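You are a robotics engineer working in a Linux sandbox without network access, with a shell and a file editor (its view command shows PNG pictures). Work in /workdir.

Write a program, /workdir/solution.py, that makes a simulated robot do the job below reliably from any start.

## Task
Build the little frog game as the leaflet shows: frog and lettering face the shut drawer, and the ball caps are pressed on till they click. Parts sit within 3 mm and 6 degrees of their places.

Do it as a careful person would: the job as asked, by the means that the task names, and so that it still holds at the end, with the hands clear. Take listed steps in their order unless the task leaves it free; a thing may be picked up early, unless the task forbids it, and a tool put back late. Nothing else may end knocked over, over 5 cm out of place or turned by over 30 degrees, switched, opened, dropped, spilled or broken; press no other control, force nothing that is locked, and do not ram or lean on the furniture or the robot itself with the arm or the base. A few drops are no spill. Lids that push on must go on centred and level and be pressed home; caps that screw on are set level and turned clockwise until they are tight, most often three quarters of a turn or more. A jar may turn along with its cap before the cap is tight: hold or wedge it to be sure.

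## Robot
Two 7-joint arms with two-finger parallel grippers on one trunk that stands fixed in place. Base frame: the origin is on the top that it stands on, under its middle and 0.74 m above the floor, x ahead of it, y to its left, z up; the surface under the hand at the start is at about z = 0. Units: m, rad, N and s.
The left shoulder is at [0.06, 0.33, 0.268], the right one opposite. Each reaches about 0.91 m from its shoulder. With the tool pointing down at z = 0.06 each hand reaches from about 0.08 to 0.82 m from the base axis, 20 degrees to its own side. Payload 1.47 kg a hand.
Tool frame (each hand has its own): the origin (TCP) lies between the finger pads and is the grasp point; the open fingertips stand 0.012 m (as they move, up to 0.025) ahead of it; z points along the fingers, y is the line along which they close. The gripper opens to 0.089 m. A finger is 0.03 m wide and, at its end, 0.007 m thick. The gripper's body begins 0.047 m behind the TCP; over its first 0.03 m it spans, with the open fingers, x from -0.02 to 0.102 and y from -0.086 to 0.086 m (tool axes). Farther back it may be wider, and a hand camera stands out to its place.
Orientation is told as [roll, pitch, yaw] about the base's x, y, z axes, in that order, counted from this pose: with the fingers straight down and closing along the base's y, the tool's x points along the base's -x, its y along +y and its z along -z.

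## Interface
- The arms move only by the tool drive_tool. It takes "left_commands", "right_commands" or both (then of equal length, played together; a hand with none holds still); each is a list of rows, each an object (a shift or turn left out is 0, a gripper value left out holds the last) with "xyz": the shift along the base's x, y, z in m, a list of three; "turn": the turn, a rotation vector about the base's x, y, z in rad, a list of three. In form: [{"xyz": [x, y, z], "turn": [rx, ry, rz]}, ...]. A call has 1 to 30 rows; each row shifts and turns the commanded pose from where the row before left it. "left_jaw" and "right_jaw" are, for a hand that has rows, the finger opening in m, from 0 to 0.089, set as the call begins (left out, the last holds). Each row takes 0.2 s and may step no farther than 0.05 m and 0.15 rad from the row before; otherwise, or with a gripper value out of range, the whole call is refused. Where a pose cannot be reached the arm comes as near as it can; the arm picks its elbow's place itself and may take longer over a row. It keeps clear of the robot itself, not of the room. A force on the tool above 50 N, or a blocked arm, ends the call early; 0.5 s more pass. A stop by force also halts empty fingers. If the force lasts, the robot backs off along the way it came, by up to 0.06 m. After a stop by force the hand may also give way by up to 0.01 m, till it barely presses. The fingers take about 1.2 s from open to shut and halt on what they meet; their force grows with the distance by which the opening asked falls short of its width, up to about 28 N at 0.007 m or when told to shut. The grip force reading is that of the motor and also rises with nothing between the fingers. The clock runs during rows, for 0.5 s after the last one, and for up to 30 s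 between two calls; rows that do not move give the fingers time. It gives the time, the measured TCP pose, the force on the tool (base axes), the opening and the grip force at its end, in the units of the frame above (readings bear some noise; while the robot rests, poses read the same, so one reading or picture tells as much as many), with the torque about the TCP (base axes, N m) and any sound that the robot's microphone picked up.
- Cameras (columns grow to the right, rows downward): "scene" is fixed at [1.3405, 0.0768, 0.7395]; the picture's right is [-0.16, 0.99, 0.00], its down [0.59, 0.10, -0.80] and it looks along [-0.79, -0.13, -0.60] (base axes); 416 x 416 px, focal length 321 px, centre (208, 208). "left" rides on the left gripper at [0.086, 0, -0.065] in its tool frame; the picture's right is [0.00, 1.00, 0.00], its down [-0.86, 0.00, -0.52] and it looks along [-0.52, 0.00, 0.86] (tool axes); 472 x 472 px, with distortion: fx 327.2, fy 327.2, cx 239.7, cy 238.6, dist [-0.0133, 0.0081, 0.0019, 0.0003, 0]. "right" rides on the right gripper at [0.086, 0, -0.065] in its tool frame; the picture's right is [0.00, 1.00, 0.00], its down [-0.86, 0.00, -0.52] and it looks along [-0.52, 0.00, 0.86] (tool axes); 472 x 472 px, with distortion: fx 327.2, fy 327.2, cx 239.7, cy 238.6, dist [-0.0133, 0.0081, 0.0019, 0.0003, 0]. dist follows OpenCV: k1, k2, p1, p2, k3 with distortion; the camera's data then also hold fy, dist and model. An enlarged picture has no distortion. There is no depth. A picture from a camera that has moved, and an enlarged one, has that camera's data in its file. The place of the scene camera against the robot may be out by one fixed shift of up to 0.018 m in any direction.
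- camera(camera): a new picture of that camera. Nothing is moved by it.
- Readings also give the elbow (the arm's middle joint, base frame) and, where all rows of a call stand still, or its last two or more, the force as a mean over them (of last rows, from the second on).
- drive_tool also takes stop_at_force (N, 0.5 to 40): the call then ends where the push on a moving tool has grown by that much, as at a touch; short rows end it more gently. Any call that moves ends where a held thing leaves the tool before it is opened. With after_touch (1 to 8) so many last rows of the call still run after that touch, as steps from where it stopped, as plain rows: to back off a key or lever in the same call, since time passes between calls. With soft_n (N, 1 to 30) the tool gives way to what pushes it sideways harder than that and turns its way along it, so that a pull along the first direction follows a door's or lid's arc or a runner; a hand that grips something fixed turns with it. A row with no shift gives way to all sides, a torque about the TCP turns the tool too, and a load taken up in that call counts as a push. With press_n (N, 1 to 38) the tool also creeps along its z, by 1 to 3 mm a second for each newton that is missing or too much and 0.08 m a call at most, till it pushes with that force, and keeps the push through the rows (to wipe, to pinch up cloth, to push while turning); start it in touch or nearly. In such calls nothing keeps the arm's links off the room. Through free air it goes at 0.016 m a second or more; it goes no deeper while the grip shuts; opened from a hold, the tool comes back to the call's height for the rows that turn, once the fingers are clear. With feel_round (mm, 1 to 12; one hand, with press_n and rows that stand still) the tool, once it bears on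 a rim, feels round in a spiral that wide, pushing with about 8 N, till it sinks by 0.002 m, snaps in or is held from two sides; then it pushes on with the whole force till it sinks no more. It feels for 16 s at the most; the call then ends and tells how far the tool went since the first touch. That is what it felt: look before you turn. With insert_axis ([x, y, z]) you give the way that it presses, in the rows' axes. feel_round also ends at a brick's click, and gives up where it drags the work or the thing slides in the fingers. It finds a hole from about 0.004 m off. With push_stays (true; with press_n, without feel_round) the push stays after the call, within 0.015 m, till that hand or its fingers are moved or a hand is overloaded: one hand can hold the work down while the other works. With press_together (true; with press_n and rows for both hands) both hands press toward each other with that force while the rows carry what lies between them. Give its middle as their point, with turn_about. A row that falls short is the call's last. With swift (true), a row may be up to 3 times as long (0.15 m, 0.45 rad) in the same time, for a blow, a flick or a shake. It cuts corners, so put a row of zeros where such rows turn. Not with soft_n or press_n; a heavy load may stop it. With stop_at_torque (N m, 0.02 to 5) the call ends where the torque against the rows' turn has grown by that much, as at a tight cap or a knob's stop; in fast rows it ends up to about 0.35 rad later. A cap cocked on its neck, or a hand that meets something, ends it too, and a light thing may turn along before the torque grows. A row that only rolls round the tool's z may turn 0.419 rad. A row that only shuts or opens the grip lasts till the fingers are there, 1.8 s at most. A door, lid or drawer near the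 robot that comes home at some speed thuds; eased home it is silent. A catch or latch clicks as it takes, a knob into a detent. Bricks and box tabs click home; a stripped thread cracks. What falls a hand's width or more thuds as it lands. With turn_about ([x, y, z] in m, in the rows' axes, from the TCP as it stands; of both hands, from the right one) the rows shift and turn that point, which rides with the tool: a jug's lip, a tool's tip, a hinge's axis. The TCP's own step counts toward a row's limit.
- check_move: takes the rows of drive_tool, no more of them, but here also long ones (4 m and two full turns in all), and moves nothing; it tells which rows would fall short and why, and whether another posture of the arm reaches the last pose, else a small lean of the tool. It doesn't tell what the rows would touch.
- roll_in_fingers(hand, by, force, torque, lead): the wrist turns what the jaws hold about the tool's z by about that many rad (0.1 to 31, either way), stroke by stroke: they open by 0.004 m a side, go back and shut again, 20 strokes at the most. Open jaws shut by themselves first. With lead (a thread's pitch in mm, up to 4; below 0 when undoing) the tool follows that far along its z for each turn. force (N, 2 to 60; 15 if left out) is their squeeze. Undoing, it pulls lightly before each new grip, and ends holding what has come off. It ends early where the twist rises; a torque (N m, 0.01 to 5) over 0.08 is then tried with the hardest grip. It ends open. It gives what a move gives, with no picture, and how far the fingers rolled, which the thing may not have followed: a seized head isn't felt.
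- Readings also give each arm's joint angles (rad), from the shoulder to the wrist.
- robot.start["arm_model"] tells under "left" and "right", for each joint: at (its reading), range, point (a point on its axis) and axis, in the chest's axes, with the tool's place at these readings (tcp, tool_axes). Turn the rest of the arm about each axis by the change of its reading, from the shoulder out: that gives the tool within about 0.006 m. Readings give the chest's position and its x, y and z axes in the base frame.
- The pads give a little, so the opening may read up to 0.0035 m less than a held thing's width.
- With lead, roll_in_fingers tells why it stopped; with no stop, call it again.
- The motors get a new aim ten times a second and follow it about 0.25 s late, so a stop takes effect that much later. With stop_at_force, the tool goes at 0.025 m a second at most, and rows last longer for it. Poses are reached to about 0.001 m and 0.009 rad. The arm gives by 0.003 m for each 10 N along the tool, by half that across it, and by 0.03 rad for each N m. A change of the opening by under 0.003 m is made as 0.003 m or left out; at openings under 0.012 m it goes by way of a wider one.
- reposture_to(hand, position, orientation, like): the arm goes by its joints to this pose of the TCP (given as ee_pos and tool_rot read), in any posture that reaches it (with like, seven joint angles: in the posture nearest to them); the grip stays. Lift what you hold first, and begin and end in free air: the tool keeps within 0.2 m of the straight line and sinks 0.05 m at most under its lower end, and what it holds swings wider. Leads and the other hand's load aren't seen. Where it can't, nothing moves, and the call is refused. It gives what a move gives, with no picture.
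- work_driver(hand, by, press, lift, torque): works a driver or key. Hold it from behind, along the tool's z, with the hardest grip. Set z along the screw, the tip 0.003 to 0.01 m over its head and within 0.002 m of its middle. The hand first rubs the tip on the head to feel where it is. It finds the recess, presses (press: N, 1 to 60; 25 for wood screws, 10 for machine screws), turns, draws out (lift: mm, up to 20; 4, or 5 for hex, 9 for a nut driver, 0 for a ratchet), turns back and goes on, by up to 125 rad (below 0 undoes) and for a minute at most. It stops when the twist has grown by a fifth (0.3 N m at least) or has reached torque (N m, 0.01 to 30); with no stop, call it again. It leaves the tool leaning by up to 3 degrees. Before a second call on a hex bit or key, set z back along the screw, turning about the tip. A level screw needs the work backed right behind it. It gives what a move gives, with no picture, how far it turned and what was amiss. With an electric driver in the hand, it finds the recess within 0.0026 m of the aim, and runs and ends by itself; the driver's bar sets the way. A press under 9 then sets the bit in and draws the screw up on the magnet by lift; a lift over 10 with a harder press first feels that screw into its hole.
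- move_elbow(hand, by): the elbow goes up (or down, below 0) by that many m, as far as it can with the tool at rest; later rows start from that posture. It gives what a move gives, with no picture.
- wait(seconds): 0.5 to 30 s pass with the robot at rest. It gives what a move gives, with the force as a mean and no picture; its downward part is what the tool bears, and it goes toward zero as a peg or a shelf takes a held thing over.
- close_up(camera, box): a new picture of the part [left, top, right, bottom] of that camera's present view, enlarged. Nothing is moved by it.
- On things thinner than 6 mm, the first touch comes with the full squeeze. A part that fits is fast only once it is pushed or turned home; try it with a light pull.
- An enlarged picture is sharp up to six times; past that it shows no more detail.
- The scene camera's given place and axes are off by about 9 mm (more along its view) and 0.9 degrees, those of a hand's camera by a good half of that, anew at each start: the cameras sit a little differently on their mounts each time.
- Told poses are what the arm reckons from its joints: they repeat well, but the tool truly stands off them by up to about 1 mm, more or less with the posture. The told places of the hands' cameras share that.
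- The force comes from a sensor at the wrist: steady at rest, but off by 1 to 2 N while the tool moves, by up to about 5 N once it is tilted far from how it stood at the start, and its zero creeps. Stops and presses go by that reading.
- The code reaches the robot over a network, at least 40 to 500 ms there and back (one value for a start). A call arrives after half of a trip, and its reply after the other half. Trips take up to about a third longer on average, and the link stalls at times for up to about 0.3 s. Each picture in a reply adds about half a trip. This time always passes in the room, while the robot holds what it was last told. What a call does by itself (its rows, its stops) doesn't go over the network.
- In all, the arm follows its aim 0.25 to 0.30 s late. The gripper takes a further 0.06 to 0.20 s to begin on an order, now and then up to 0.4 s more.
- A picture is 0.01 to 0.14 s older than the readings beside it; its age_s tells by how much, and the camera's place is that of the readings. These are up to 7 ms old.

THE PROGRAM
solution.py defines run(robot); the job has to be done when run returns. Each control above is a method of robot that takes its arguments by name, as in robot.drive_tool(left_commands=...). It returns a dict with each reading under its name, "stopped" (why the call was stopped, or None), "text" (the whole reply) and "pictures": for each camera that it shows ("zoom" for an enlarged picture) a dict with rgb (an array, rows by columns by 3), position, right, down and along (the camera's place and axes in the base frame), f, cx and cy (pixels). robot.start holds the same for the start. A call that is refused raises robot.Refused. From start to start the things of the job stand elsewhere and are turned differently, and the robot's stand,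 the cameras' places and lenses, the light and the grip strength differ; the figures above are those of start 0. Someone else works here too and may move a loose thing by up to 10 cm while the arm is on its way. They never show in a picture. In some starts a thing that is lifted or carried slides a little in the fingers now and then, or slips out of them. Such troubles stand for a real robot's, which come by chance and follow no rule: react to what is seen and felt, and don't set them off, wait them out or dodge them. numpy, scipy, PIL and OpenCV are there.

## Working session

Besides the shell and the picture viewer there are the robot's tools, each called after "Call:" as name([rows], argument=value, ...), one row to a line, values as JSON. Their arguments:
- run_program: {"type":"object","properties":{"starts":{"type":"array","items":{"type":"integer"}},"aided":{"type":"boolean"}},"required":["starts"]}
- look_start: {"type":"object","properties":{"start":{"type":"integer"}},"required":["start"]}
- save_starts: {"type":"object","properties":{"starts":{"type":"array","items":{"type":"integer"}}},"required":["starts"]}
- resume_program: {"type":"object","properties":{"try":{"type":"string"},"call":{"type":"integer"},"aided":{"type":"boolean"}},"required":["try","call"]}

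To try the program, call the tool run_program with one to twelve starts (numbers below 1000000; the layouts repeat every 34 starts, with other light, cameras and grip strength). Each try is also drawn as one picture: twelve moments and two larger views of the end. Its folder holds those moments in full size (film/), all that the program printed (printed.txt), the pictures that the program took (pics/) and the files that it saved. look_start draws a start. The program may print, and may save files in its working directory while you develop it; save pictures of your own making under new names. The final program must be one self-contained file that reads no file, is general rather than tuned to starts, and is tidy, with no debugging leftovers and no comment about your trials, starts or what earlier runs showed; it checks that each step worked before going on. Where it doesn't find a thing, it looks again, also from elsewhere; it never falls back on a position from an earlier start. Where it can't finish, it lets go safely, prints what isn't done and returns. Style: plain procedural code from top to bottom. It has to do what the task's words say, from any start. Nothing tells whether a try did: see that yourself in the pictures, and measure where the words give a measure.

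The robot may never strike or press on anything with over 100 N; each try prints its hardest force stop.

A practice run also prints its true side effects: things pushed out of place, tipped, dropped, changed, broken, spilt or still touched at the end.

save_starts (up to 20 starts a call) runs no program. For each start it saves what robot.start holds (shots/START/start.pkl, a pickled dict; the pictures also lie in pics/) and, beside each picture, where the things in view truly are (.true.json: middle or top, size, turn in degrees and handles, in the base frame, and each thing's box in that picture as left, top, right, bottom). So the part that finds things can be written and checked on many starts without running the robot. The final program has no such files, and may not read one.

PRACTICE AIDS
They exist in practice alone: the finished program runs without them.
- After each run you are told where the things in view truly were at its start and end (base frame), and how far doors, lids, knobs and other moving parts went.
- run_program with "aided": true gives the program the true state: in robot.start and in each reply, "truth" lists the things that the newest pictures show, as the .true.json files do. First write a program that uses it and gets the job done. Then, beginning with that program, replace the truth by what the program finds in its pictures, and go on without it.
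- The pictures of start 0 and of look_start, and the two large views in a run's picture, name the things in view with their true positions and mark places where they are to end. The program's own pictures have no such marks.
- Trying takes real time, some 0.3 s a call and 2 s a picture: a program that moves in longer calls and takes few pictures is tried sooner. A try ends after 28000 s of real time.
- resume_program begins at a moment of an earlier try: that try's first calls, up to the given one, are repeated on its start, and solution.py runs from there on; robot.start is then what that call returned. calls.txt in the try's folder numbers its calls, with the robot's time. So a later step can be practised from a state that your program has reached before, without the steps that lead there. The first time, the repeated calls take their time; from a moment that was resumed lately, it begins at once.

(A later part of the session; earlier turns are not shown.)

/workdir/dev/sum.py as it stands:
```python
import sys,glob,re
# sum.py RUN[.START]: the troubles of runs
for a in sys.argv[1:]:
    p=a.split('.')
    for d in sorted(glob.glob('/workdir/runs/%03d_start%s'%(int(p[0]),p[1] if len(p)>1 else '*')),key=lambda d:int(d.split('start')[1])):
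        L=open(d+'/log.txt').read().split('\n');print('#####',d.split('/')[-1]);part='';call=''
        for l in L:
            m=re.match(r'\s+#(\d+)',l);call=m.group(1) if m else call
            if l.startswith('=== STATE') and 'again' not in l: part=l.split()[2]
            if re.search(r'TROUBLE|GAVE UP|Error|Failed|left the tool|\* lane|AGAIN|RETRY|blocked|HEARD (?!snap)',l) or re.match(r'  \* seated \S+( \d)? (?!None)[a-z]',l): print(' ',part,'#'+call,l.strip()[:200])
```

Call:
run_program(starts=[0,1,2,3,4,5,6,7,9,10,11,12], aided=true)

```text
start 0: the program ran to its end; ended at 769 s after 279 calls; force stops 0; side effects: none; picture: runs/027_start0/film.png
truly, at the start (base frame, m): game case middle [0.416, -0.094, 0.089], turned 38.0 degrees; back board middle [0.138, 0.074, 0.07], turned 135.0 degrees; side board middle [0.173, 0.11, 0.053], turned 135.0 degrees; side board middle [0.209, 0.145, 0.053], turned 135.0 degrees; frog middle [0.601, -0.443, 0.033], turned 111.0 degrees; mill post middle [0.368, 0.163, 0.03], turned 135.0 degrees; bridge middle [0.283, 0.247, 0.033], turned -135.0 degrees; mill post middle [0.332, 0.198, 0.03], turned 135.0 degrees; bridge middle [0.23, 0.301, 0.033], turned -135.0 degrees; mill wheel middle [0.632, -0.012, 0.015], turned -143.0 degrees; score drawer middle [0.693, -0.201, 0.019], turned -140.0 degrees; ball cap middle [0.454, -0.32, 0.013], turned 39.0 degrees; ball cap middle [0.808, -0.357, 0.013], turned -92.0 degrees; leaflet middle [0.452, -0.537, 0.133], turned 141.0 degrees
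truly, at the end (base frame, m): game case middle [0.416, -0.094, 0.089], turned 38.0 degrees; back board middle [0.356, -0.016, 0.124], turned 38.0 degrees; side board middle [0.33, -0.161, 0.107], turned 128.0 degrees; side board middle [0.502, -0.027, 0.107], turned 128.0 degrees; frog middle [0.417, -0.095, 0.091], turned 38.0 degrees; mill post middle [0.435, -0.16, 0.072], turned 38.0 degrees; bridge middle [0.361, -0.135, 0.075], turned -142.0 degrees; mill post middle [0.476, -0.128, 0.072], turned 38.0 degrees; bridge middle [0.468, -0.051, 0.075], turned -142.0 degrees; mill wheel middle [0.456, -0.145, 0.088], turned 38.0 degrees; score drawer middle [0.434, -0.116, 0.027], turned 38.0 degrees; ball cap middle [0.268, -0.083, 0.186], turned 94.0 degrees; ball cap middle [0.441, 0.052, 0.187], turned 116.0 degrees

start 1: the program ran to its end; ended at 685 s after 291 calls; force stops 0; side effects: none; picture: runs/027_start1/film.png
truly, at the start (base frame, m): game case middle [0.444, -0.063, 0.089], turned 51.0 degrees; back board middle [0.138, 0.074, 0.07], turned 135.0 degrees; side board middle [0.173, 0.11, 0.053], turned 135.0 degrees; side board middle [0.209, 0.145, 0.053], turned 135.0 degrees; frog middle [0.23, -0.122, 0.033], turned 142.0 degrees; mill post middle [0.368, 0.163, 0.03], turned 135.0 degrees; bridge middle [0.283, 0.247, 0.033], turned -135.0 degrees; mill post middle [0.332, 0.198, 0.03], turned 135.0 degrees; bridge middle [0.23, 0.301, 0.033], turned -135.0 degrees; mill wheel middle [0.416, -0.309, 0.015], turned 78.0 degrees; score drawer middle [0.768, -0.271, 0.019], turned 37.0 degrees; ball cap middle [0.618, -0.364, 0.013], turned 1.0 degrees; ball cap middle [0.513, -0.225, 0.013], turned 21.0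 degrees; leaflet middle [0.37, -0.519, 0.133], turned 140.0 degrees
truly, at the end (base frame, m): game case middle [0.443, -0.063, 0.089], turned 51.0 degrees; back board middle [0.366, -0.001, 0.124], turned 51.0 degrees; side board middle [0.375, -0.147, 0.107], turned 141.0 degrees; side board middle [0.511, 0.022, 0.107], turned 141.0 degrees; frog middle [0.445, -0.064, 0.091], turned 51.0 degrees; mill post middle [0.478, -0.124, 0.072], turned 51.0 degrees; bridge middle [0.399, -0.114, 0.075], turned 51.0 degrees; mill post middle [0.51, -0.083, 0.072], turned 51.0 degrees; bridge middle [0.485, -0.009, 0.075], turned -129.0 degrees; mill wheel middle [0.494, -0.103, 0.088], turned 51.0 degrees; score drawer middle [0.466, -0.082, 0.027], turned 51.0 degrees; ball cap middle [0.297, -0.086, 0.186], turned -160.0 degrees; ball cap middle [0.435, 0.085, 0.187], turned 125.0 degrees

start 2: the program ran to its end; ended at 931 s after 411 calls; force stops 0; side effects: none; picture: runs/027_start2/film.png
truly, at the start (base frame, m): game case middle [0.388, -0.096, 0.089], turned 50.0 degrees; back board middle [0.138, 0.074, 0.07], turned 135.0 degrees; side board middle [0.173, 0.11, 0.053], turned 135.0 degrees; side board middle [0.209, 0.145, 0.053], turned 135.0 degrees; frog middle [0.569, -0.401, 0.033], turned 25.0 degrees; mill post middle [0.368, 0.163, 0.03], turned 135.0 degrees; bridge middle [0.283, 0.247, 0.033], turned -135.0 degrees; mill post middle [0.332, 0.198, 0.03], turned 135.0 degrees; bridge middle [0.23, 0.301, 0.033], turned -135.0 degrees; mill wheel middle [0.613, 0.016, 0.015], turned 116.0 degrees; score drawer middle [0.689, -0.212, 0.019], turned 122.0 degrees; ball cap middle [0.733, -0.41, 0.013], turned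 25.0 degrees; ball cap middle [0.49, -0.259, 0.013], turned 148.0 degrees; leaflet middle [0.373, -0.52, 0.133], turned 129.0 degrees
truly, at the end (base frame, m): game case middle [0.365, -0.075, 0.089], turned 49.0 degrees; back board middle [0.29, -0.011, 0.124], turned 49.0 degrees; side board middle [0.295, -0.158, 0.107], turned 139.0 degrees; side board middle [0.436, 0.008, 0.107], turned 140.0 degrees; frog middle [0.367, -0.075, 0.091], turned 49.0 degrees; mill post middle [0.397, -0.136, 0.072], turned 49.0 degrees; bridge middle [0.32, -0.125, 0.075], turned -131.0 degrees; mill post middle [0.431, -0.097, 0.072], turned 49.0 degrees; bridge middle [0.408, -0.022, 0.075], turned -130.0 degrees; mill wheel middle [0.414, -0.117, 0.088], turned 49.0 degrees; score drawer middle [0.389, -0.095, 0.027], turned 50.0 degrees; ball cap middle [0.361, 0.074, 0.186], turned -18.0 degrees; ball cap middle [0.218, -0.094, 0.186], turned 142.0 degrees

start 3: the program ran to its end; ended at 1029 s after 360 calls; force stops 0; side effects: none; picture: runs/027_start3/film.png
truly, at the start (base frame, m): game case middle [0.493, 0.005, 0.089], turned 130.0 degrees; back board middle [0.138, 0.074, 0.07], turned 135.0 degrees; side board middle [0.173, 0.11, 0.053], turned 135.0 degrees; side board middle [0.209, 0.145, 0.053], turned 135.0 degrees; frog middle [0.307, -0.091, 0.033], turned -71.0 degrees; mill post middle [0.368, 0.163, 0.03], turned 135.0 degrees; bridge middle [0.283, 0.247, 0.033], turned -135.0 degrees; mill post middle [0.332, 0.198, 0.03], turned 135.0 degrees; bridge middle [0.23, 0.301, 0.033], turned -135.0 degrees; mill wheel middle [0.604, -0.194, 0.015], turned 32.0 degrees; score drawer middle [0.784, -0.293, 0.019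], turned 60.0 degrees; ball cap middle [0.397, -0.187, 0.013], turned -111.0 degrees; ball cap middle [0.664, -0.473, 0.013], turned 129.0 degrees; leaflet middle [0.431, -0.464, 0.133], turned 138.0 degrees
truly, at the end (base frame, m): game case middle [0.486, 0.016, 0.089], turned 53.0 degrees; back board middle [0.407, 0.075, 0.124], turned 53.0 degrees; side board middle [0.422, -0.072, 0.107], turned 144.0 degrees; side board middle [0.552, 0.103, 0.107], turned 144.0 degrees; frog middle [0.488, 0.015, 0.091], turned 54.0 degrees; mill post middle [0.522, -0.043, 0.072], turned 54.0 degrees; bridge middle [0.444, -0.037, 0.075], turned -126.0 degrees; mill post middle [0.554, -0.001, 0.072], turned 54.0 degrees; bridge middle [0.525, 0.071, 0.075], turned -127.0 degrees; mill wheel middle [0.539, -0.021, 0.088], turned -126.0 degrees; score drawer middle [0.569, -0.044, 0.027], turned 54.0 degrees; ball cap middle [0.471, 0.164, 0.187], turned -36.0 degrees; ball cap middle [0.34, -0.013, 0.186], turned -100.0 degrees

start 4: the program ran to its end; ended at 1661 s after 708 calls; force stops 0; side effects: none; picture: runs/027_start4/film.png
truly, at the start (base frame, m): game case middle [0.405, -0.056, 0.089], turned 74.0 degrees; back board middle [0.138, 0.074, 0.07], turned 135.0 degrees; side board middle [0.173, 0.11, 0.053], turned 135.0 degrees; side board middle [0.209, 0.145, 0.053], turned 135.0 degrees; frog middle [0.485, -0.328, 0.033], turned 80.0 degrees; mill post middle [0.368, 0.163, 0.03], turned 135.0 degrees; bridge middle [0.283, 0.247, 0.033], turned -135.0 degrees; mill post middle [0.332, 0.198, 0.03], turned 135.0 degrees; bridge middle [0.23, 0.301, 0.033], turned -135.0 degrees; mill wheel middle [0.576, -0.437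, 0.015], turned -79.0 degrees; score drawer middle [0.733, -0.313, 0.019], turned 126.0 degrees; ball cap middle [0.694, -0.059, 0.013], turned -32.0 degrees; ball cap middle [0.6, -0.165, 0.013], turned 99.0 degrees; leaflet middle [0.388, -0.504, 0.133], turned 143.0 degrees
truly, at the end (base frame, m): game case middle [0.403, -0.056, 0.089], turned 73.0 degrees; back board middle [0.309, -0.027, 0.124], turned 73.0 degrees; side board middle [0.371, -0.16, 0.107], turned 163.0 degrees; side board middle [0.435, 0.048, 0.107], turned 163.0 degrees; frog middle [0.405, -0.056, 0.091], turned 74.0 degrees; mill post middle [0.457, -0.099, 0.072], turned 73.0 degrees; bridge middle [0.382, -0.121, 0.075], turned -107.0 degrees; mill post middle [0.473, -0.05, 0.072], turned 74.0 degrees; bridge middle [0.421, 0.01, 0.075], turned 73.0 degrees; mill wheel middle [0.465, -0.075, 0.088], turned -107.0 degrees; score drawer middle [0.431, -0.063, 0.027], turned 73.0 degrees; ball cap middle [0.589, -0.373, 0.013], turned -89.0 degrees; ball cap middle [0.555, -0.209, 0.013], turned 108.0 degrees; leaflet middle [0.388, -0.504, 0.133], turned 143.0 degrees
gave up cap 1
gave up cap 2

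start 5: the program ran to its end; ended at 996 s after 398 calls; force stops 0; side effects: rana cap1 is still touched; picture: runs/027_start5/film.png
truly, at the start (base frame, m): game case middle [0.442, -0.063, 0.089], turned 130.0 degrees; back board middle [0.138, 0.074, 0.07], turned 135.0 degrees; side board middle [0.173, 0.11, 0.053], turned 135.0 degrees; side board middle [0.209, 0.145, 0.053], turned 135.0 degrees; frog middle [0.348, -0.223, 0.033], turned 28.0 degrees; mill post middle [0.368, 0.163, 0.03], turned 135.0 degrees; bridge middle [0.283, 0.247, 0.033], turned -135.0 degrees; mill post middle [0.332, 0.198, 0.03], turned 135.0 degrees; bridge middle [0.23, 0.301, 0.033], turned -135.0 degrees; mill wheel middle [0.654, -0.03, 0.015], turned -122.0 degrees; score drawer middle [0.636, -0.275, 0.019], turned -32.0 degrees; ball cap middle [0.716, -0.439, 0.013], turned -31.0 degrees; ball cap middle [0.822, -0.333, 0.013], turned -93.0 degrees; leaflet middle [0.472, -0.532, 0.133], turned 130.0 degrees
truly, at the end (base frame, m): game case middle [0.419, -0.081, 0.089], turned 143.0 degrees; back board middle [0.361, -0.16, 0.124], turned 143.0 degrees; side board middle [0.505, -0.146, 0.107], turned -127.0 degrees; side board middle [0.332, -0.015, 0.107], turned -127.0 degrees; frog middle [0.421, -0.08, 0.091], turned 143.0 degrees; mill post middle [0.416, 0.143, 0.014], turned -21.0 degrees; bridge middle [0.472, -0.122, 0.075], turned 143.0 degrees; mill post middle [0.437, -0.013, 0.072], turned 144.0 degrees; bridge middle [0.364, -0.041, 0.075], turned 143.0 degrees; mill wheel middle [0.46, -0.032, 0.072], turned 143.0 degrees; score drawer middle [0.438, -0.059, 0.027], turned 143.0 degrees; ball cap middle [0.448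, -0.226, 0.187], turned -53.0 degrees; ball cap middle [0.536, -0.285, 0.326], turned -93.0 degrees; leaflet middle [0.471, -0.532, 0.133], turned 130.0 degrees
gave up post 1
gave up cap 2

start 6: the program ran to its end; ended at 907 s after 381 calls; force stops 0; side effects: none; picture: runs/027_start6/film.png
truly, at the start (base frame, m): game case middle [0.437, -0.011, 0.089], turned 137.0 degrees; back board middle [0.138, 0.074, 0.07], turned 135.0 degrees; side board middle [0.173, 0.11, 0.053], turned 135.0 degrees; side board middle [0.209, 0.145, 0.053], turned 135.0 degrees; frog middle [0.651, -0.033, 0.033], turned 140.0 degrees; mill post middle [0.368, 0.163, 0.03], turned 135.0 degrees; bridge middle [0.283, 0.247, 0.033], turned -135.0 degrees; mill post middle [0.332, 0.198, 0.03], turned 135.0 degrees; bridge middle [0.23, 0.301, 0.033], turned -135.0 degrees; mill wheel middle [0.304, -0.196, 0.015], turned 74.0 degrees; score drawer middle [0.713, -0.189, 0.019], turned 135.0 degrees; ball cap middle [0.524, -0.364, 0.013], turned 67.0 degrees; ball cap middle [0.483, -0.254, 0.013], turned -164.0 degrees
truly, at the end (base frame, m): game case middle [0.4, -0.083, 0.089], turned 136.0 degrees; back board middle [0.33, -0.154, 0.124], turned 136.0 degrees; side board middle [0.477, -0.159, 0.107], turned -134.0 degrees; side board middle [0.322, -0.007, 0.107], turned -134.0 degrees; frog middle [0.4, -0.082, 0.091], turned 136.0 degrees; mill post middle [0.463, -0.055, 0.072], turned 136.0 degrees; bridge middle [0.448, -0.131, 0.075], turned 136.0 degrees; mill post middle [0.426, -0.018, 0.072], turned 136.0 degrees; bridge middle [0.35, -0.036, 0.075], turned 136.0 degrees; mill wheel middle [0.445, -0.037, 0.088], turned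 -44.0 degrees; score drawer middle [0.42, -0.063, 0.027], turned 136.0 degrees; ball cap middle [0.409, -0.231, 0.186], turned -84.0 degrees; ball cap middle [0.524, -0.324, 0.012], turned 90.0 degrees; leaflet middle [0.411, -0.53, 0.133], turned 144.0 degrees
gave up cap 2

start 7: the program ran to its end; ended at 1040 s after 402 calls; force stops 0; side effects: none; picture: runs/027_start7/film.png
truly, at the start (base frame, m): game case middle [0.428, -0.102, 0.089], turned 135.0 degrees; back board middle [0.138, 0.074, 0.07], turned 135.0 degrees; side board middle [0.173, 0.11, 0.053], turned 135.0 degrees; side board middle [0.209, 0.145, 0.053], turned 135.0 degrees; frog middle [0.49, 0.091, 0.033], turned 10.0 degrees; mill post middle [0.368, 0.163, 0.03], turned 135.0 degrees; bridge middle [0.283, 0.247, 0.033], turned -135.0 degrees; mill post middle [0.332, 0.198, 0.03], turned 135.0 degrees; bridge middle [0.23, 0.301, 0.033], turned -135.0 degrees; mill wheel middle [0.441, -0.333, 0.015], turned 32.0 degrees; score drawer middle [0.68, -0.219, 0.019], turned 135.0 degrees; ball cap middle [0.559, -0.413, 0.013], turned 81.0 degrees; ball cap middle [0.808, -0.377, 0.013], turned -138.0 degrees; leaflet middle [0.372, -0.52, 0.133], turned 128.0 degrees
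truly, at the end (base frame, m): game case middle [0.426, -0.104, 0.089], turned 135.0 degrees; back board middle [0.357, -0.173, 0.124], turned 135.0 degrees; side board middle [0.503, -0.18, 0.107], turned -135.0 degrees; side board middle [0.348, -0.027, 0.107], turned -135.0 degrees; frog middle [0.427, -0.102, 0.091], turned 135.0 degrees; mill post middle [0.49, -0.076, 0.072], turned 135.0 degrees; bridge middle [0.474, -0.153, 0.075], turned 135.0 degrees; mill post middle [0.453, -0.039, 0.072], turned 135.0 degrees; bridge middle [0.377, -0.057, 0.075], turned 135.0 degrees; mill wheel middle [0.471, -0.058, 0.088], turned 135.0 degrees; score drawer middle [0.446, -0.083, 0.027], turned 135.0 degrees; ball cap middle [0.434, -0.252, 0.186], turned 91.0 degrees; ball cap middle [0.56, -0.531, 0.012], turned 152.0 degrees; leaflet middle [0.372, -0.52, 0.133], turned 128.0 degrees
gave up cap 2

start 9: the program ran to its end; ended at 1110 s after 460 calls; force stops 0; side effects: none; picture: runs/027_start9/film.png
truly, at the start (base frame, m): game case middle [0.455, -0.073, 0.089], turned 26.0 degrees; back board middle [0.138, 0.004, 0.07], turned 135.0 degrees; side board middle [0.173, 0.039, 0.053], turned 135.0 degrees; side board middle [0.209, 0.074, 0.053], turned 135.0 degrees; frog middle [0.611, -0.524, 0.033], turned 24.0 degrees; mill post middle [0.368, 0.092, 0.03], turned 135.0 degrees; bridge middle [0.283, 0.177, 0.033], turned -135.0 degrees; mill post middle [0.332, 0.127, 0.03], turned 135.0 degrees; bridge middle [0.23, 0.23, 0.033], turned -135.0 degrees; mill wheel middle [0.534, -0.365, 0.015], turned 19.0 degrees; score drawer middle [0.78, -0.342, 0.019], turned -59.0 degrees; ball cap middle [0.672, -0.576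, 0.013], turned 35.0 degrees; ball cap middle [0.392, -0.281, 0.013], turned 91.0 degrees; leaflet middle [0.365, -0.555, 0.133], turned 124.0 degrees
truly, at the end (base frame, m): game case middle [0.454, -0.071, 0.089], turned 26.0 degrees; back board middle [0.412, 0.017, 0.124], turned 26.0 degrees; side board middle [0.355, -0.118, 0.107], turned 116.0 degrees; side board middle [0.552, -0.023, 0.107], turned 116.0 degrees; frog middle [0.455, -0.073, 0.091], turned 25.0 degrees; mill post middle [0.458, -0.14, 0.072], turned 26.0 degrees; bridge middle [0.391, -0.099, 0.075], turned -154.0 degrees; mill post middle [0.505, -0.117, 0.072], turned 26.0 degrees; bridge middle [0.514, -0.04, 0.075], turned -154.0 degrees; mill wheel middle [0.482, -0.129, 0.088], turned 26.0 degrees; score drawer middle [0.469, -0.103, 0.027], turned 26.0 degrees; ball cap middle [0.509, 0.066, 0.187], turned 130.0 degrees; ball cap middle [0.311, -0.029, 0.186], turned 175.0 degrees

start 10: the program ran to its end; ended at 900 s after 305 calls; force stops 0; side effects: none; picture: runs/027_start10/film.png
truly, at the start (base frame, m): game case middle [0.441, -0.046, 0.089], turned -111.0 degrees; back board middle [0.138, 0.074, 0.07], turned 135.0 degrees; side board middle [0.173, 0.11, 0.053], turned 135.0 degrees; side board middle [0.209, 0.145, 0.053], turned 135.0 degrees; frog middle [0.342, -0.234, 0.033], turned -140.0 degrees; mill post middle [0.368, 0.163, 0.03], turned 135.0 degrees; bridge middle [0.283, 0.247, 0.033], turned -135.0 degrees; mill post middle [0.332, 0.198, 0.03], turned 135.0 degrees; bridge middle [0.23, 0.301, 0.033], turned -135.0 degrees; mill wheel middle [0.633, -0.14, 0.015], turned -149.0 degrees; score drawer middle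 [0.738, -0.361, 0.019], turned 136.0 degrees; ball cap middle [0.581, -0.293, 0.013], turned 6.0 degrees; ball cap middle [0.527, -0.235, 0.013], turned -101.0 degrees
truly, at the end (base frame, m): game case middle [0.514, -0.026, 0.089], turned -62.0 degrees; back board middle [0.602, 0.021, 0.124], turned -62.0 degrees; side board middle [0.464, 0.071, 0.107], turned 28.0 degrees; side board middle [0.565, -0.122, 0.107], turned 28.0 degrees; frog middle [0.513, -0.026, 0.091], turned -62.0 degrees; mill post middle [0.445, -0.033, 0.072], turned 118.0 degrees; bridge middle [0.484, 0.035, 0.075], turned -62.0 degrees; mill post middle [0.469, -0.079, 0.072], turned 118.0 degrees; bridge middle [0.548, -0.085, 0.075], turned -62.0 degrees; mill wheel middle [0.458, -0.056, 0.088], turned -62.0 degrees; score drawer middle [0.488, -0.039, 0.027], turned -62.0 degrees; ball cap middle [0.654, -0.077, 0.187], turned -77.0 degrees; ball cap middle [0.551, 0.118, 0.187], turned 159.0 degrees
gave up cap 1

start 11: the program ran to its end; ended at 782 s after 289 calls; force stops 0; side effects: none; picture: runs/027_start11/film.png
truly, at the start (base frame, m): game case middle [0.506, -0.077, 0.089], turned 92.0 degrees; back board middle [0.138, 0.074, 0.07], turned 135.0 degrees; side board middle [0.173, 0.11, 0.053], turned 135.0 degrees; side board middle [0.209, 0.145, 0.053], turned 135.0 degrees; frog middle [0.242, -0.149, 0.033], turned -101.0 degrees; mill post middle [0.368, 0.163, 0.03], turned 135.0 degrees; bridge middle [0.283, 0.247, 0.033], turned -135.0 degrees; mill post middle [0.332, 0.198, 0.03], turned 135.0 degrees; bridge middle [0.23, 0.301, 0.033], turned -135.0 degrees; mill wheel middle [0.608, -0.448, 0.015], turned -85.0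 degrees; score drawer middle [0.724, -0.287, 0.019], turned 51.0 degrees; ball cap middle [0.472, -0.411, 0.013], turned -117.0 degrees; ball cap middle [0.54, -0.336, 0.013], turned -135.0 degrees; leaflet middle [0.399, -0.539, 0.133], turned 135.0 degrees
truly, at the end (base frame, m): game case middle [0.471, -0.094, 0.089], turned 74.0 degrees; back board middle [0.376, -0.067, 0.124], turned 74.0 degrees; side board middle [0.442, -0.199, 0.107], turned 164.0 degrees; side board middle [0.502, 0.011, 0.107], turned 164.0 degrees; frog middle [0.472, -0.095, 0.091], turned 74.0 degrees; mill post middle [0.526, -0.137, 0.072], turned 74.0 degrees; bridge middle [0.451, -0.16, 0.075], turned 74.0 degrees; mill post middle [0.54, -0.087, 0.072], turned 74.0 degrees; bridge middle [0.488, -0.028, 0.075], turned 74.0 degrees; mill wheel middle [0.533, -0.112, 0.088], turned 74.0 degrees; score drawer middle [0.499, -0.103, 0.027], turned 74.0 degrees; ball cap middle [0.345, -0.173, 0.186], turned -104.0 degrees; ball cap middle [0.405, 0.039, 0.186], turned 119.0 degrees

start 12: the program ran to its end; ended at 810 s after 308 calls; force stops 0; side effects: none; picture: runs/027_start12/film.png
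truly, at the start (base frame, m): game case middle [0.329, -0.09, 0.089], turned -47.0 degrees; back board middle [0.138, 0.074, 0.07], turned 135.0 degrees; side board middle [0.173, 0.11, 0.053], turned 135.0 degrees; side board middle [0.209, 0.145, 0.053], turned 135.0 degrees; frog middle [0.513, -0.188, 0.033], turned -86.0 degrees; mill post middle [0.368, 0.163, 0.03], turned 135.0 degrees; bridge middle [0.283, 0.247, 0.033], turned -135.0 degrees; mill post middle [0.332, 0.198, 0.03], turned 135.0 degrees; bridge middle [0.23, 0.301, 0.033], turned -135.0 degrees; mill wheel middle [0.591, -0.428, 0.015], turned -11.0 degrees; score drawer middle [0.738, -0.311, 0.019], turned 120.0 degrees; ball cap middle [0.415, -0.325, 0.013], turned 121.0 degrees; ball cap middle [0.44, -0.257, 0.013], turned -44.0 degrees; leaflet middle [0.409, -0.519, 0.133], turned 139.0 degrees
truly, at the end (base frame, m): game case middle [0.49, 0.002, 0.089], turned -49.0 degrees; back board middle [0.563, 0.067, 0.124], turned -49.0 degrees; side board middle [0.418, 0.084, 0.107], turned 41.0 degrees; side board middle [0.562, -0.08, 0.107], turned 41.0 degrees; frog middle [0.49, 0.002, 0.091], turned -47.0 degrees; mill post middle [0.425, -0.021, 0.072], turned 131.0 degrees; bridge middle [0.446, 0.055, 0.075], turned -49.0 degrees; mill post middle [0.459, -0.06, 0.072], turned 131.0 degrees; bridge middle [0.536, -0.047, 0.075], turned -48.0 degrees; mill wheel middle [0.443, -0.04, 0.088], turned -49.0 degrees; score drawer middle [0.468, -0.017, 0.027], turned -49.0 degrees; ball cap middle [0.492, 0.15, 0.186], turned 168.0 degrees; ball cap middle [0.638, -0.015, 0.187], turned -60.0 degrees
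gave up cap 2
```

```bash
cd /workdir; python dev/sum.py 27 | cut -c1-170 | awk 'NR<150'
```

```text
##### 027_start0
  drawer #25 * lane 1 [-0.  0.  0.  0.  0. -0.] ['cap 1']
  drawer #45 * lane 1 [ 0. -0.  0.  0.  0. -0.] []
  drawer #73 * seated drawer drawer
##### 027_start1
  drawer #26 * lane 1 [ 0.  0.  0.  0.  0. -0.] ['cap 1', 'cap 2']
  drawer #62 * lane 1 [ 0.  0.  0.  0.  0. -0.] []
  drawer #89 * seated drawer drawer
##### 027_start2
  drawer #26 * lane 1 [ 0.  0.  0.  0.  0. -0.] ['frog', 'cap 1']
  drawer #29 * AGAIN frog
  drawer #32 * AGAIN found frog [-58.3  19.5   0.   -0.   -0.   -4.6]
  drawer #74 * lane 1 [ 0.  0.  0.  0.  0. -0.] []
  drawer #118 * AGAIN case
  drawer #122 * AGAIN found case [ 0.9 26.4 -0.5  0.  -0.  -0.1]
##### 027_start3
  drawer #25 * lane 17 [-14.1  -1.1   0.    0.    0.  -80. ] ['frog', 'wheel', 'cap 2']
  drawer #88 * lane 1 [0. 0. 0. 0. 0. 0.] []
  drawer #115 * seated drawer case
  cap1 #269 #269 792s drive 30  [ 641.6 -354.   259.5] F [ 0.7 -0.5 -1.1] w 0.0 j [-0.2  1. ] stopped in row 14 (right hand): the held thing left the tool; the commanded 
  cap1 #269 * TROUBLE the hand did not arrive (stopped in row 14 (right hand): the held thing left the tool; the commanded pose is now the measured one)
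  cap1 #269 * AGAIN cap 1
  cap1 #272 * AGAIN found cap 1 [-250.2  -30.8  -56.7   33.8   -9.5  -18.5]
  cap1 #293 #293 856s drive 30  [ 462.8 -205.7  273.3] F [ 1.5 -0.5 -1.2] w 0.0 j [ 0.3 -0.3] stopped in row 15 (right hand): the held thing left the tool; the commanded 
  cap1 #293 * TROUBLE the hand did not arrive (stopped in row 15 (right hand): the held thing left the tool; the commanded pose is now the measured one)
  cap1 #293 * AGAIN cap 1
  cap1 #297 * AGAIN found cap 1 [-237.8  127.4   35.6  146.3  -42.1   18.5]
  cap2 #335 * AGAIN cap 2
  cap2 #338 * AGAIN found cap 2 [ -0.   30.7  72.4 -12.6   0.    0. ]
##### 027_start4
  drawer #25 * lane 1 [ 0. -0.  0.  0.  0. -0.] ['cap 1', 'cap 2']
  drawer #61 * lane 1 [0. 0. 0. 0. 0. 0.] []
  drawer #90 * seated drawer drawer
  bridge1 #114 #114 335s drive 1 {'stop_at_force': 15} [285.2 246.8  95.9] F [-0.1  0.  -0.6] w 0.0 j [1.  0.8] stopped in row 1 (right hand): the held thing left the too
  bridge1 #114 * TROUBLE the bridge 1 slipped from the fingers
  bridge1 #114 * AGAIN bridge 1
  bridge1 #117 * AGAIN found bridge 1 [   3.2   -4.8  -30.     0.2   -0.4 -180. ]
  side1 #270 * TROUBLE the side 1 would not go in
  side1 #329 * TROUBLE the side 1 would not go in
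  cap1 #399 * TROUBLE the cap 1 has no way in as it is held
  cap1 #421 * TROUBLE the cap 1 has no way in as it is held
  cap1 #444 * TROUBLE the cap 1 has no way in as it is held
  cap1 #446 #446 1192s drive 5 {'stop_at_force': 10} [ 527.8 -250.7   52.5] F [-0.8 -0.8 -0.3] w 0.0 j [-0.   0.1] stopped in row 5 (right hand): the held thing left the 
  cap1 #447 * GAVE UP cap 1 the hand did not arrive (stopped in row 5 (right hand): the held thing left the tool; the commanded pose is now the measured one) [(array([ 39
  cap2 #499 * TROUBLE the cap 2 would not go in
  cap2 #556 * TROUBLE the cap 2 would not go in
  cap2 #611 * TROUBLE the cap 2 would not go in
  cap2 #668 * TROUBLE the cap 2 would not go in
  cap2 #700 * TROUBLE the cap 2 has no way in as it is held
  cap2 #707 * GAVE UP cap 2 the cap 2 is not in [(array([ 589., -373.,   13.]), -89.0, 90), (array([ 555., -209.,   13.]), 108.0, 90)]
##### 027_start5
  drawer #28 * lane 5 [ 3.7 35.9  0.   0.   0.  15. ] ['frog']
  drawer #58 * lane 1 [ 0. -0.  0.  0.  0.  0.] []
  post1 #149 #149 411s drive 11  [367.9 162.4 233. ] F [-0.5  0.  -0.2] w 0.0 j [1.1 0.6] stopped in row 5 (right hand): the held thing left the tool; the commanded pose 
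  post1 #149 * TROUBLE the hand did not arrive (stopped in row 5 (right hand): the held thing left the tool; the commanded pose is now the measured one)
  post1 #149 * AGAIN post 1
  post1 #153 * AGAIN found post 1 [ -65.9  -28.2 -178.3    0.1   -0.3    5.1]
  post1 #156 * AGAIN post 1
  post1 #164 * TROUBLE the post 1 was not found again
  post1 #167 * AGAIN post 1
  post1 #170 * AGAIN found post 1 [-0.  -0.8  0.   0.   0.  -5.3]
  post1 #173 * AGAIN post 1
  post1 #180 * AGAIN found post 1 [-18.5 228.2   0.    0.    0.  -34. ]
  post1 #180 * TROUBLE there is no way to move the post 1
  post1 #180 * TROUBLE there is no way to move the post 1
  post1 #180 * TROUBLE there is no way to move the post 1
  post1 #181 * GAVE UP post 1 the post 1 is not in [(array([416., 143.,  14.]), -21.0, 110), (array([332., 198.,  30.]), 135.0, 0)]
  wheel #217 * seated wheel wheel
  cap2 #338 #338 892s drive 19  [ 570.8 -303.9  248.6] F [-0.6  0.1  0. ] w 0.0 j [-0.3  1.8] stopped in row 19 (right hand): the held thing left the tool; the commanded 
  cap2 #338 * TROUBLE the hand did not arrive (stopped in row 19 (right hand): the held thing left the tool; the commanded pose is now the measured one)
  cap2 #338 * AGAIN cap 2
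  cap2 #341 * AGAIN found cap 2 [-218.4   36.8  -55.1 -173.8   -0.2   -0.4]
  cap2 #393 * TROUBLE the cap 2 would not go in
  cap2 #397 * GAVE UP cap 2 the hand did not arrive (out of reach) [(array([ 448., -226.,  187.]), -53.0, 0), (array([ 636., -275.,   93.]), -85.0, 91)]
##### 027_start6
  drawer #25 * lane 8 [-18.5  78.5   0.    0.    0.    0. ] ['frog', 'wheel']
  drawer #69 * lane 1 [0. 0. 0. 0. 0. 0.] []
  cap2 #304 * TROUBLE the hand did not arrive (out of reach)
  cap2 #321 * TROUBLE the hand did not arrive (out of reach)
  cap2 #338 * TROUBLE the hand did not arrive (out of reach)
  cap2 #355 * TROUBLE the hand did not arrive (out of reach)
  cap2 #372 * TROUBLE the hand did not arrive (out of reach)
  cap2 #380 * GAVE UP cap 2 the cap 2 is not in [(array([ 409., -231.,  186.]), -84.0, 0), (array([ 524., -324.,   12.]), 90.0, 90)]
##### 027_start7
  drawer #26 * lane 1 [ 0.  0.  0.  0.  0. -0.] ['frog']
  drawer #45 * lane 1 [0. 0. 0. 0. 0. 0.] []
  bridge2 #160 * TROUBLE the bridge 2 would not go in
  cap1 #283 * AGAIN cap 1
  cap1 #286 * AGAIN found cap 1 [   0.    74.4  -25.3 -177.1    0.     0. ]
  cap2 #315 #315 744s drive 30  [ 674.2 -174.2  258.5] F [ 0.3 -1.  -0.2] w 0.0 j [-0.6 -1.6] stopped in row 13 (right hand): the held thing left the tool; the commanded 
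  cap2 #315 * TROUBLE the hand did not arrive (stopped in row 13 (right hand): the held thing left the tool; the commanded pose is now the measured one)
  cap2 #315 * AGAIN cap 2
  cap2 #319 * AGAIN found cap 2 [-328.5   37.6  291.3  -11.2  -17.9   -9.7]
  cap2 #335 * TROUBLE the hand did not arrive (out of reach)
  cap2 #354 * TROUBLE the hand did not arrive (out of reach)
  cap2 #373 * TROUBLE the hand did not arrive (out of reach)
  cap2 #392 * TROUBLE the hand did not arrive (out of reach)
  cap2 #401 * GAVE UP cap 2 the cap 2 is not in [(array([ 434., -252.,  186.]), 91.0, 0), (array([ 560., -531.,   12.]), 152.0, 90)]
##### 027_start9
  drawer #25 * lane 1 [0. 0. 0. 0. 0. 0.] ['wheel']
  drawer #44 * lane 1 [ 0.  0.  0.  0.  0. -0.] []
  cap1 #275 * TROUBLE the cap 1 would not go in
  cap1 #298 * TROUBLE the cap 1 has no way in as it is held
  cap1 #358 * TROUBLE the cap 1 would not go in
  cap1 #395 * TROUBLE the cap 1 has no way in as it is held
##### 027_start10
  drawer #25 * lane 12 [-44.  58.   0.   0.   0.  50.] ['frog', 'wheel', 'cap 1']
  drawer #85 * lane 1 [0. 0. 0. 0. 0. 0.] []
  cap1 #282 * TROUBLE the cap 1 is out of reach
  cap1 #282 * TROUBLE the cap 1 is out of reach
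  cap1 #282 * TROUBLE the cap 1 is out of reach
  cap1 #282 * TROUBLE the cap 1 is out of reach
  cap1 #282 * TROUBLE the cap 1 is out of reach
  cap1 #283 * GAVE UP cap 1 the cap 1 is not in [(array([ 581., -293.,   13.]), 6.0, 90), (array([551., 118., 187.]), 159.0, 0)]
##### 027_start11
  drawer #26 * lane 5 [-18.8  40.6   0.    0.    0.  -20. ] []
  drawer #42 * lane 1 [-0.  0.  0.  0.  0. -0.] []
  drawer #69 * seated drawer drawer
  cap1 #225 * AGAIN cap 1
  cap1 #228 * AGAIN found cap 1 [-0.  85.3  1.2 23.7  0.   0. ]
  cap2 #267 #267 735s drive 5 {'stop_at_force': 10, 'right_jaw': 0.039} [ 495.8 -377.5  124.7] F [0.2 0.4 0.4] w 38.9 j [-1.5 -1.8] stopped in row 4 (right hand): the arm
  cap2 #267 * TROUBLE the hand did not arrive (stopped in row 4 (right hand): the arm was blocked; the commanded pose is now the measured one)
##### 027_start12
  drawer #27 * lane 17 [ 29. 192.   0.   0.   0.   5.] ['frog', 'cap 2']
  drawer #72 * lane 4 [18.1 23.9  0.   0.   0.  10. ] []
  drawer #86 * lane 1 [-0.  0.  0.  0.  0.  0.] []
  drawer #115 * seated drawer drawer
  cap2 #306 * TROUBLE the cap 2 is out of reach
  cap2 #306 * TROUBLE the cap 2 is out of reach
  cap2 #306 * TROUBLE the cap 2 is out of reach
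  cap2 #306 * TROUBLE the cap 2 is out of reach
  cap2 #306 * TROUBLE the cap 2 is out of reach
  cap2 #307 * GAVE UP cap 2 the cap 2 is not in [(array([492., 150., 186.]), 168.0, 0), (array([638., -15., 187.]), -60.0, 0)]
```

```bash
cd /workdir
cat > dev/lg.sh <<'EOF'
#!/bin/bash
# lg.sh RUN.START from to : log lines between two calls, shortened
d=$(ls -d /workdir/runs/$(printf %03d ${1%.*})_start${1#*.})
awk -v a=$2 -v b=$3 '{ if (match($0,/^ +#[0-9]+/)) { n=substr($1,2)+0 } if (n>=a && n<=b) print }' $d/log.txt | grep -v "^ *#[0-9]* [0-9]*s drive 1  \[" | sed "s/'stop_at_force'/sf/; s/'right_jaw'/jaw/; s/ (right hand)//; s/the force on the tool changed.*/FORCE/; s/; the commanded.*//; s/  */ /g; s/\[ /[/g" | grep -v "${4:-ZZZZ}" | cut -c1-170
EOF
chmod +x dev/lg.sh; dev/lg.sh 27.3 260 318; echo; dev/lg.sh 27.5 328 352
```

```text
 #260 765s drive 4 {sf: 15} [533.2 117.6 188.9] F [0.4 -0.2 -0.2] w 14.0 j [0.2 1.5] 
 #261 view 64 right
 * refit case right 0.88 103 [0.3 -0. 0.3 0. -0. 0. ]
 * confirm side 2 0.95 [-0. 0.1 0. -0. 0. 0.3]
 * seated side 2 None
=== STATE cap1 call 261
 * grasp cap 1 1.63 [19. 0. 27.1 -166.3 -0. 68.9] 39
 #262 771s drive 21 {jaw: 0.039} [629.3 -428.1 243.5] F [1.4 -0.5 -1.2] w 38.9 j [-0.3 1.6] 
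 #263 779s drive 5 {sf: 10, jaw: 0.039} [627.7 -426.2 81.3] F [1.3 -0.2 -1.4] w 38.9 j [-0.4 2.2] 
 #264 view 65 right
 * confirm cap 1 0.95 0.97 [-0.1 -0.8 0.8 -0.2 -0. 0. ]
 #265 783s drive 3 {sf: 5} [659.4 -465.7 32.2] F [1.3 -0.6 -1.2] w 38.9 j [-0.4 2.2] 
 #266 785s drive 2 {jaw: 0.0} [659.7 -465.7 31.9] F [1.6 -0.3 -1.1] w 24.8 j [-0.4 2.2] 
 #268 788s drive 1 {sf: 15} [659.4 -465.5 56.9] F [1.2 -0.4 -1.5] w 24.8 j [-0.4 2.1] 
 #269 792s drive 30 [641.6 -354. 259.5] F [0.7 -0.5 -1.1] w 0.0 j [-0.2 1. ] stopped in row 14: the held thing left the tool
 * TROUBLE the hand did not arrive (stopped in row 14: the held thing left the tool
 * AGAIN cap 1
=== STATE again269 call 269
 #270 796s drive 12 {jaw: 0.089} [687.3 -444.1 309.9] F [-0.1 0. -0.2] w 88.9 j [-0.1 0.9] 
 #271 view 66 right
 #272 view 67 scene
 * AGAIN found cap 1 [-250.2 -30.8 -56.7 33.8 -9.5 -18.5]
 * grasp cap 1 1.0 [17.4 0. 6.1 -109.6 -0. 142.8] 39
 #273 803s drive 12 {jaw: 0.039} [659.3 -487. 231.7] F [1. -0.5 -0.3] w 38.5 j [0. -0.5] 
 #274 809s drive 4 {sf: 10, jaw: 0.039} [671.4 -489. 97.2] F [0.5 -0.4 -0.5] w 38.5 j [0. -0.4] 
 #275 view 68 right
 * confirm cap 1 0.93 0.9 [0. 0. 0.3 0.1 -0. 0. ]
 #276 814s drive 3 {sf: 5} [655.1 -494.4 28.8] F [0.7 -0.6 -0.3] w 38.5 j [0. -0.4] 
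 #277 816s drive 2 {jaw: 0.0} [655.4 -494.3 29.1] F [0.8 -0.6 0. ] w 24.8 j [0. -0.4] 
 #279 819s drive 1 {sf: 15} [655.7 -494.5 54.8] F [0.7 -0.5 -0.7] w 24.8 j [0. -0.4] 
 #280 822s drive 11 [561.6 -269.5 249.5] F [0.5 -0.4 -0.4] w 24.8 j [0.1 0.1] 
 #281 831s drive 5 {sf: 10} [562.7 -270.2 56.7] F [0.4 -0.4 -0.3] w 24.8 j [0.1 0.1] 
 #282 view 69 right
 * hold 3 1 0.79 [0.5 0.1 0.4 0. 0.4 0.1]
 * hold 8 1 0.78 [1.6 0.1 -2. -0. 3.9 -0.1]
 * hold 20 1 0.84 [3.8 0.2 -7.1 0. 12.2 0.2]
 #283 834s drive 2 {sf: 3} [563.5 -270.1 29.2] F [0.2 -0.6 0.1] w 24.8 j [0.1 0.1] stopped in row 2: FORCE
 * follow [-0.4 -0.3 -1.6 0. 0. 0.1]
 #284 836s drive 2 {jaw: 0.039} [563.5 -270.1 29.1] F [0.3 -0.6 -0.4] w 38.9 j [0.1 0.1] 
 #286 840s drive 4 {sf: 15} [578.4 -270.5 82.2] F [0.3 -0.7 -0.4] w 38.9 j [0.1 0.1] 
 * grasp cap 1 3.02 [16.9 0. 18. -127.3 -0. 127.3] 39
 #287 842s drive 2 {jaw: 0.039} [550.4 -270.4 99.3] F [0.3 -0.4 -0.3] w 38.9 j [0.1 0.1] 
 #288 view 70 right
 * confirm cap 1 0.96 0.96 [0.4 4. 0.6 0.7 -0. -0.1]
 #289 847s drive 3 {sf: 5} [552.4 -267.1 29. ] F [0.1 -0.1 -0.4] w 38.9 j [0.1 0.2] 
 #290 849s drive 2 {jaw: 0.0} [552.4 -267. 29.3] F [0.2 -0.3 0. ] w 24.5 j [0.1 0.2] 
 #292 852s drive 1 {sf: 15} [552.7 -267.3 54.5] F [0. -0.4 -0.6] w 24.5 j [0.1 0.1] 
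 #293 856s drive 30 [462.8 -205.7 273.3] F [1.5 -0.5 -1.2] w 0.0 j [0.3 -0.3] stopped in row 15: the held thing left the tool
 * TROUBLE the hand did not arrive (stopped in row 15: the held thing left the tool
 * AGAIN cap 1
=== STATE again293 call 293
 #294 862s drive 22 {jaw: 0.089} [531.6 -275.4 339.4] F [0. -0.1 -0.5] w 88.9 j [0.1 0.9] 
 #295 864s drive 1 {sf: 10, jaw: 0.089} [532.3 -275.4 309.9] F [0. 0.1 -0.1] w 88.9 j [0.1 0.9] 
 #296 view 71 right
 #297 view 72 scene
 * AGAIN found cap 1 [-237.8 127.4 35.6 146.3 -42.1 18.5]
 * grasp cap 1 2.11 [19. 0. 27.1 -166.3 -0. 68.9] 39
 #298 871s drive 17 {jaw: 0.039} [470.7 -265.4 234.4] F [1.9 -1.9 -1. ] w 38.9 j [-0. 2.8] 
 #299 878s drive 4 {sf: 10, jaw: 0.039} [467.6 -264. 80.5] F [2.1 -1.8 -1. ] w 38.9 j [-0. 2.9] 
 #300 view 73 right
 * confirm cap 1 0.96 0.97 [-0. -0.4 -0.2 -1. -0. 0. ]
 #301 883s drive 3 {sf: 5} [426.8 -291.1 31.7] F [2.2 -1.8 -1.1] w 38.9 j [-0. 3.] 
 #302 885s drive 2 {jaw: 0.0} [426.9 -290.7 31.7] F [1.8 -1.8 -0.8] w 24.5 j [-0. 3.] 
 #304 888s drive 1 {sf: 15} [427. -291.2 56.6] F [2.4 -1.8 -1. ] w 24.5 j [-0. 2.9] 
 #305 895s drive 30 [442.8 -226.7 258.7] F [2.2 -0.9 -1.8] w 24.5 j [0.2 1.3] 
 #306 902s drive 30 [405.3 -93.9 255.5] F [0.1 0. -0.8] w 24.5 j [0.3 -0.5] 
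 #307 907s drive 18 [320.1 -14.7 254.7] F [-1.8 0. 0. ] w 24.5 j [0.2 -1.6] 
 #308 910s drive 1 {sf: 10} [320.2 -14.8 215.3] F [-1.9 0.5 -0.2] w 24.5 j [0.2 -1.4] 
 #309 view 74 right
 * refit case right 0.87 205 [-0.2 0.3 0.2 0.1 -0. 0.1]
 #310 view 75 scene
 * scene view 0.74 [0.7 -0.5 0. -0. -0. 0. ]
 * hold 3 2 0.84 [-0. 0.4 -0.2 0.1 -0. -0.1]
 * hold 8 2 0.85 [0.1 0.5 -0.2 0.2 -0.1 -0.1]
 * hold 20 2 0.85 [0.1 0.5 -0.2 0.4 -0.3 -0.2]
 #311 913s drive 2 {sf: 6} [321.2 -14.6 201.9] F [-1.9 0.4 -0.1] w 24.5 j [0.2 -1.4] stopped in row 2: FORCE
 * follow [-0.7 -0.5 4.6 -0.1 0.1 -0.4]
 #312 915s drive 1 {sf: 20} [320.9 -15.4 216.6] F [-1.5 0.2 -0.5] w 24.5 j [0.2 -1.4] 
 #313 view 76 right
 * refit case right 0.82 206 [0.1 0.1 0.1 0. -0. -0. ]
 #314 view 77 scene
 * scene view 0.68 [0.5 -0.2 -0. -0. -0. 0. ]
 * hold 3 2 0.82 [-0.3 0.1 0.1 0. 0.3 -0. ]
 * hold 8 2 0.82 [-0.4 0.1 0.1 0.1 0.6 -0.1]
 * hold 20 2 0.81 [-0.4 0.1 0.2 0.4 0.4 -0.3]
 #315 919s drive 2 {sf: 6} [320.4 -15. 196.1] F [-1.6 0.2 0.4] w 24.5 j [0.3 -1.3] stopped in row 2: FORCE
 * follow [-0.3 -0.2 -0.9 0.1 0.4 0.1]
 #316 920s drive 2 {jaw: 0.033} [320.4 -14.9 196.1] F [-1.6 -0.1 -0.2] w 33.5 j [0.3 -1.3] 
 #318 925s drive 4 {sf: 15} [281.8 -21.2 234.3] F [-1.6 0.1 -0.5] w 33.5 j [0.3 -1.5] 

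 #328 864s drive 7 {'press_n': 9} [447. -225.9 228.8] F [-4.2 -0.8 8.1] w 0.0 j [0.1 -0. ] 
 * pressed 9 1.51
 #329 866s drive 4 [446.8 -226.1 268.8] F [-0.4 0.2 0.1] w 0.0 j [0.1 -0. ] 
 #330 view 102 right
 * refit case right 0.85 110 [0.2 0.2 -0.2 -0. 0. 0.1]
 * confirm cap 1 0.95 [-0.2 0.1 -0. -0. 0. -0. ]
 * seated cap 1 None
=== STATE cap2 call 330
 * grasp cap 2 0.79 [16.7 4.5 17.5 75.7 -58.1 -58.1] 49
 #331 871s drive 11 {jaw: 0.049} [798.8 -330.2 242.9] F [-0.5 0.3 0.1] w 49.1 j [0. 0.1] 
 #332 878s drive 4 {sf: 10, jaw: 0.049} [800.2 -332. 96.5] F [-0.5 0.3 0. ] w 49.1 j [0. 0.1] 
 #333 view 103 right
 * confirm cap 2 0.96 0.97 [-0. -0.3 0.9 -0.6 0. 0. ]
 #334 882s drive 3 {sf: 5} [817.3 -332.3 29.9] F [-0.4 0.3 0.2] w 49.1 j [0. 0.1] 
 #335 884s drive 2 {jaw: 0.0} [817.2 -332. 29.9] F [-0.5 0.3 0.4] w 34.8 j [0. 0.1] 
 #337 887s drive 1 {sf: 15} [816.8 -332. 53. ] F [-0.3 0.2 -0.1] w 34.8 j [0. 0.1] 
 #338 892s drive 19 [570.8 -303.9 248.6] F [-0.6 0.1 0. ] w 0.0 j [-0.3 1.8] stopped in row 19: the held thing left the tool
 * TROUBLE the hand did not arrive (stopped in row 19: the held thing left the tool
 * AGAIN cap 2
=== STATE again338 call 338
 #339 894s drive 6 {jaw: 0.089} [618.9 -386.4 310.3] F [-0.3 0.2 0.2] w 88.8 j [-0.3 0.9] 
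 #340 view 104 right
 #341 view 105 scene
 * AGAIN found cap 2 [-218.4 36.8 -55.1 -173.8 -0.2 -0.4]
 * grasp cap 2 2.36 [17.4 0. 29.9 -0. -105. -0. ] 39
 #342 900s drive 16 {jaw: 0.039} [660.9 -267.6 229.6] F [-0.2 0. 0. ] w 39.2 j [-0.1 -0. ] 
 #343 907s drive 4 {sf: 10, jaw: 0.039} [689.4 -268.1 97.8] F [-0.3 -0.2 0.3] w 39.2 j [-0. -0.] 
 #344 view 106 right
 * confirm cap 2 0.95 0.96 [-0.1 0.5 -0.3 0.7 0. -0. ]
 #345 911s drive 3 {sf: 5} [669.4 -267.1 30.8] F [0. -0.3 0.5] w 39.2 j [-0. -0.] 
 #346 913s drive 2 [689. -267.8 97.4] F [-0.3 -0.3 -0.3] w 39.2 j [-0. -0.] 
 * grasp cap 2 2.36 [17.4 0. 29.9 -0. -105. -0. ] 39
 #347 view 107 right
 * confirm cap 2 0.95 0.95 [0. -0.2 -0.3 -0.1 -0. 0. ]
 #348 918s drive 3 {sf: 5} [669.9 -267.2 30.8] F [-0.4 -0.3 0.3] w 39.2 j [-0. -0.] 
 #349 920s drive 2 {jaw: 0.0} [669.8 -267.4 30.8] F [-0.3 1.3 2.3] w 24.3 j [-0. -0.] 
 #351 923s drive 1 {sf: 15} [669.6 -268.3 53.8] F [-0.4 -0.3 0.1] w 24.3 j [-0. -0.] 
 #352 930s drive 28 [265.1 -78.4 251.2] F [0.3 0.6 0.4] w 24.3 j [-0.1 2.6] 
```

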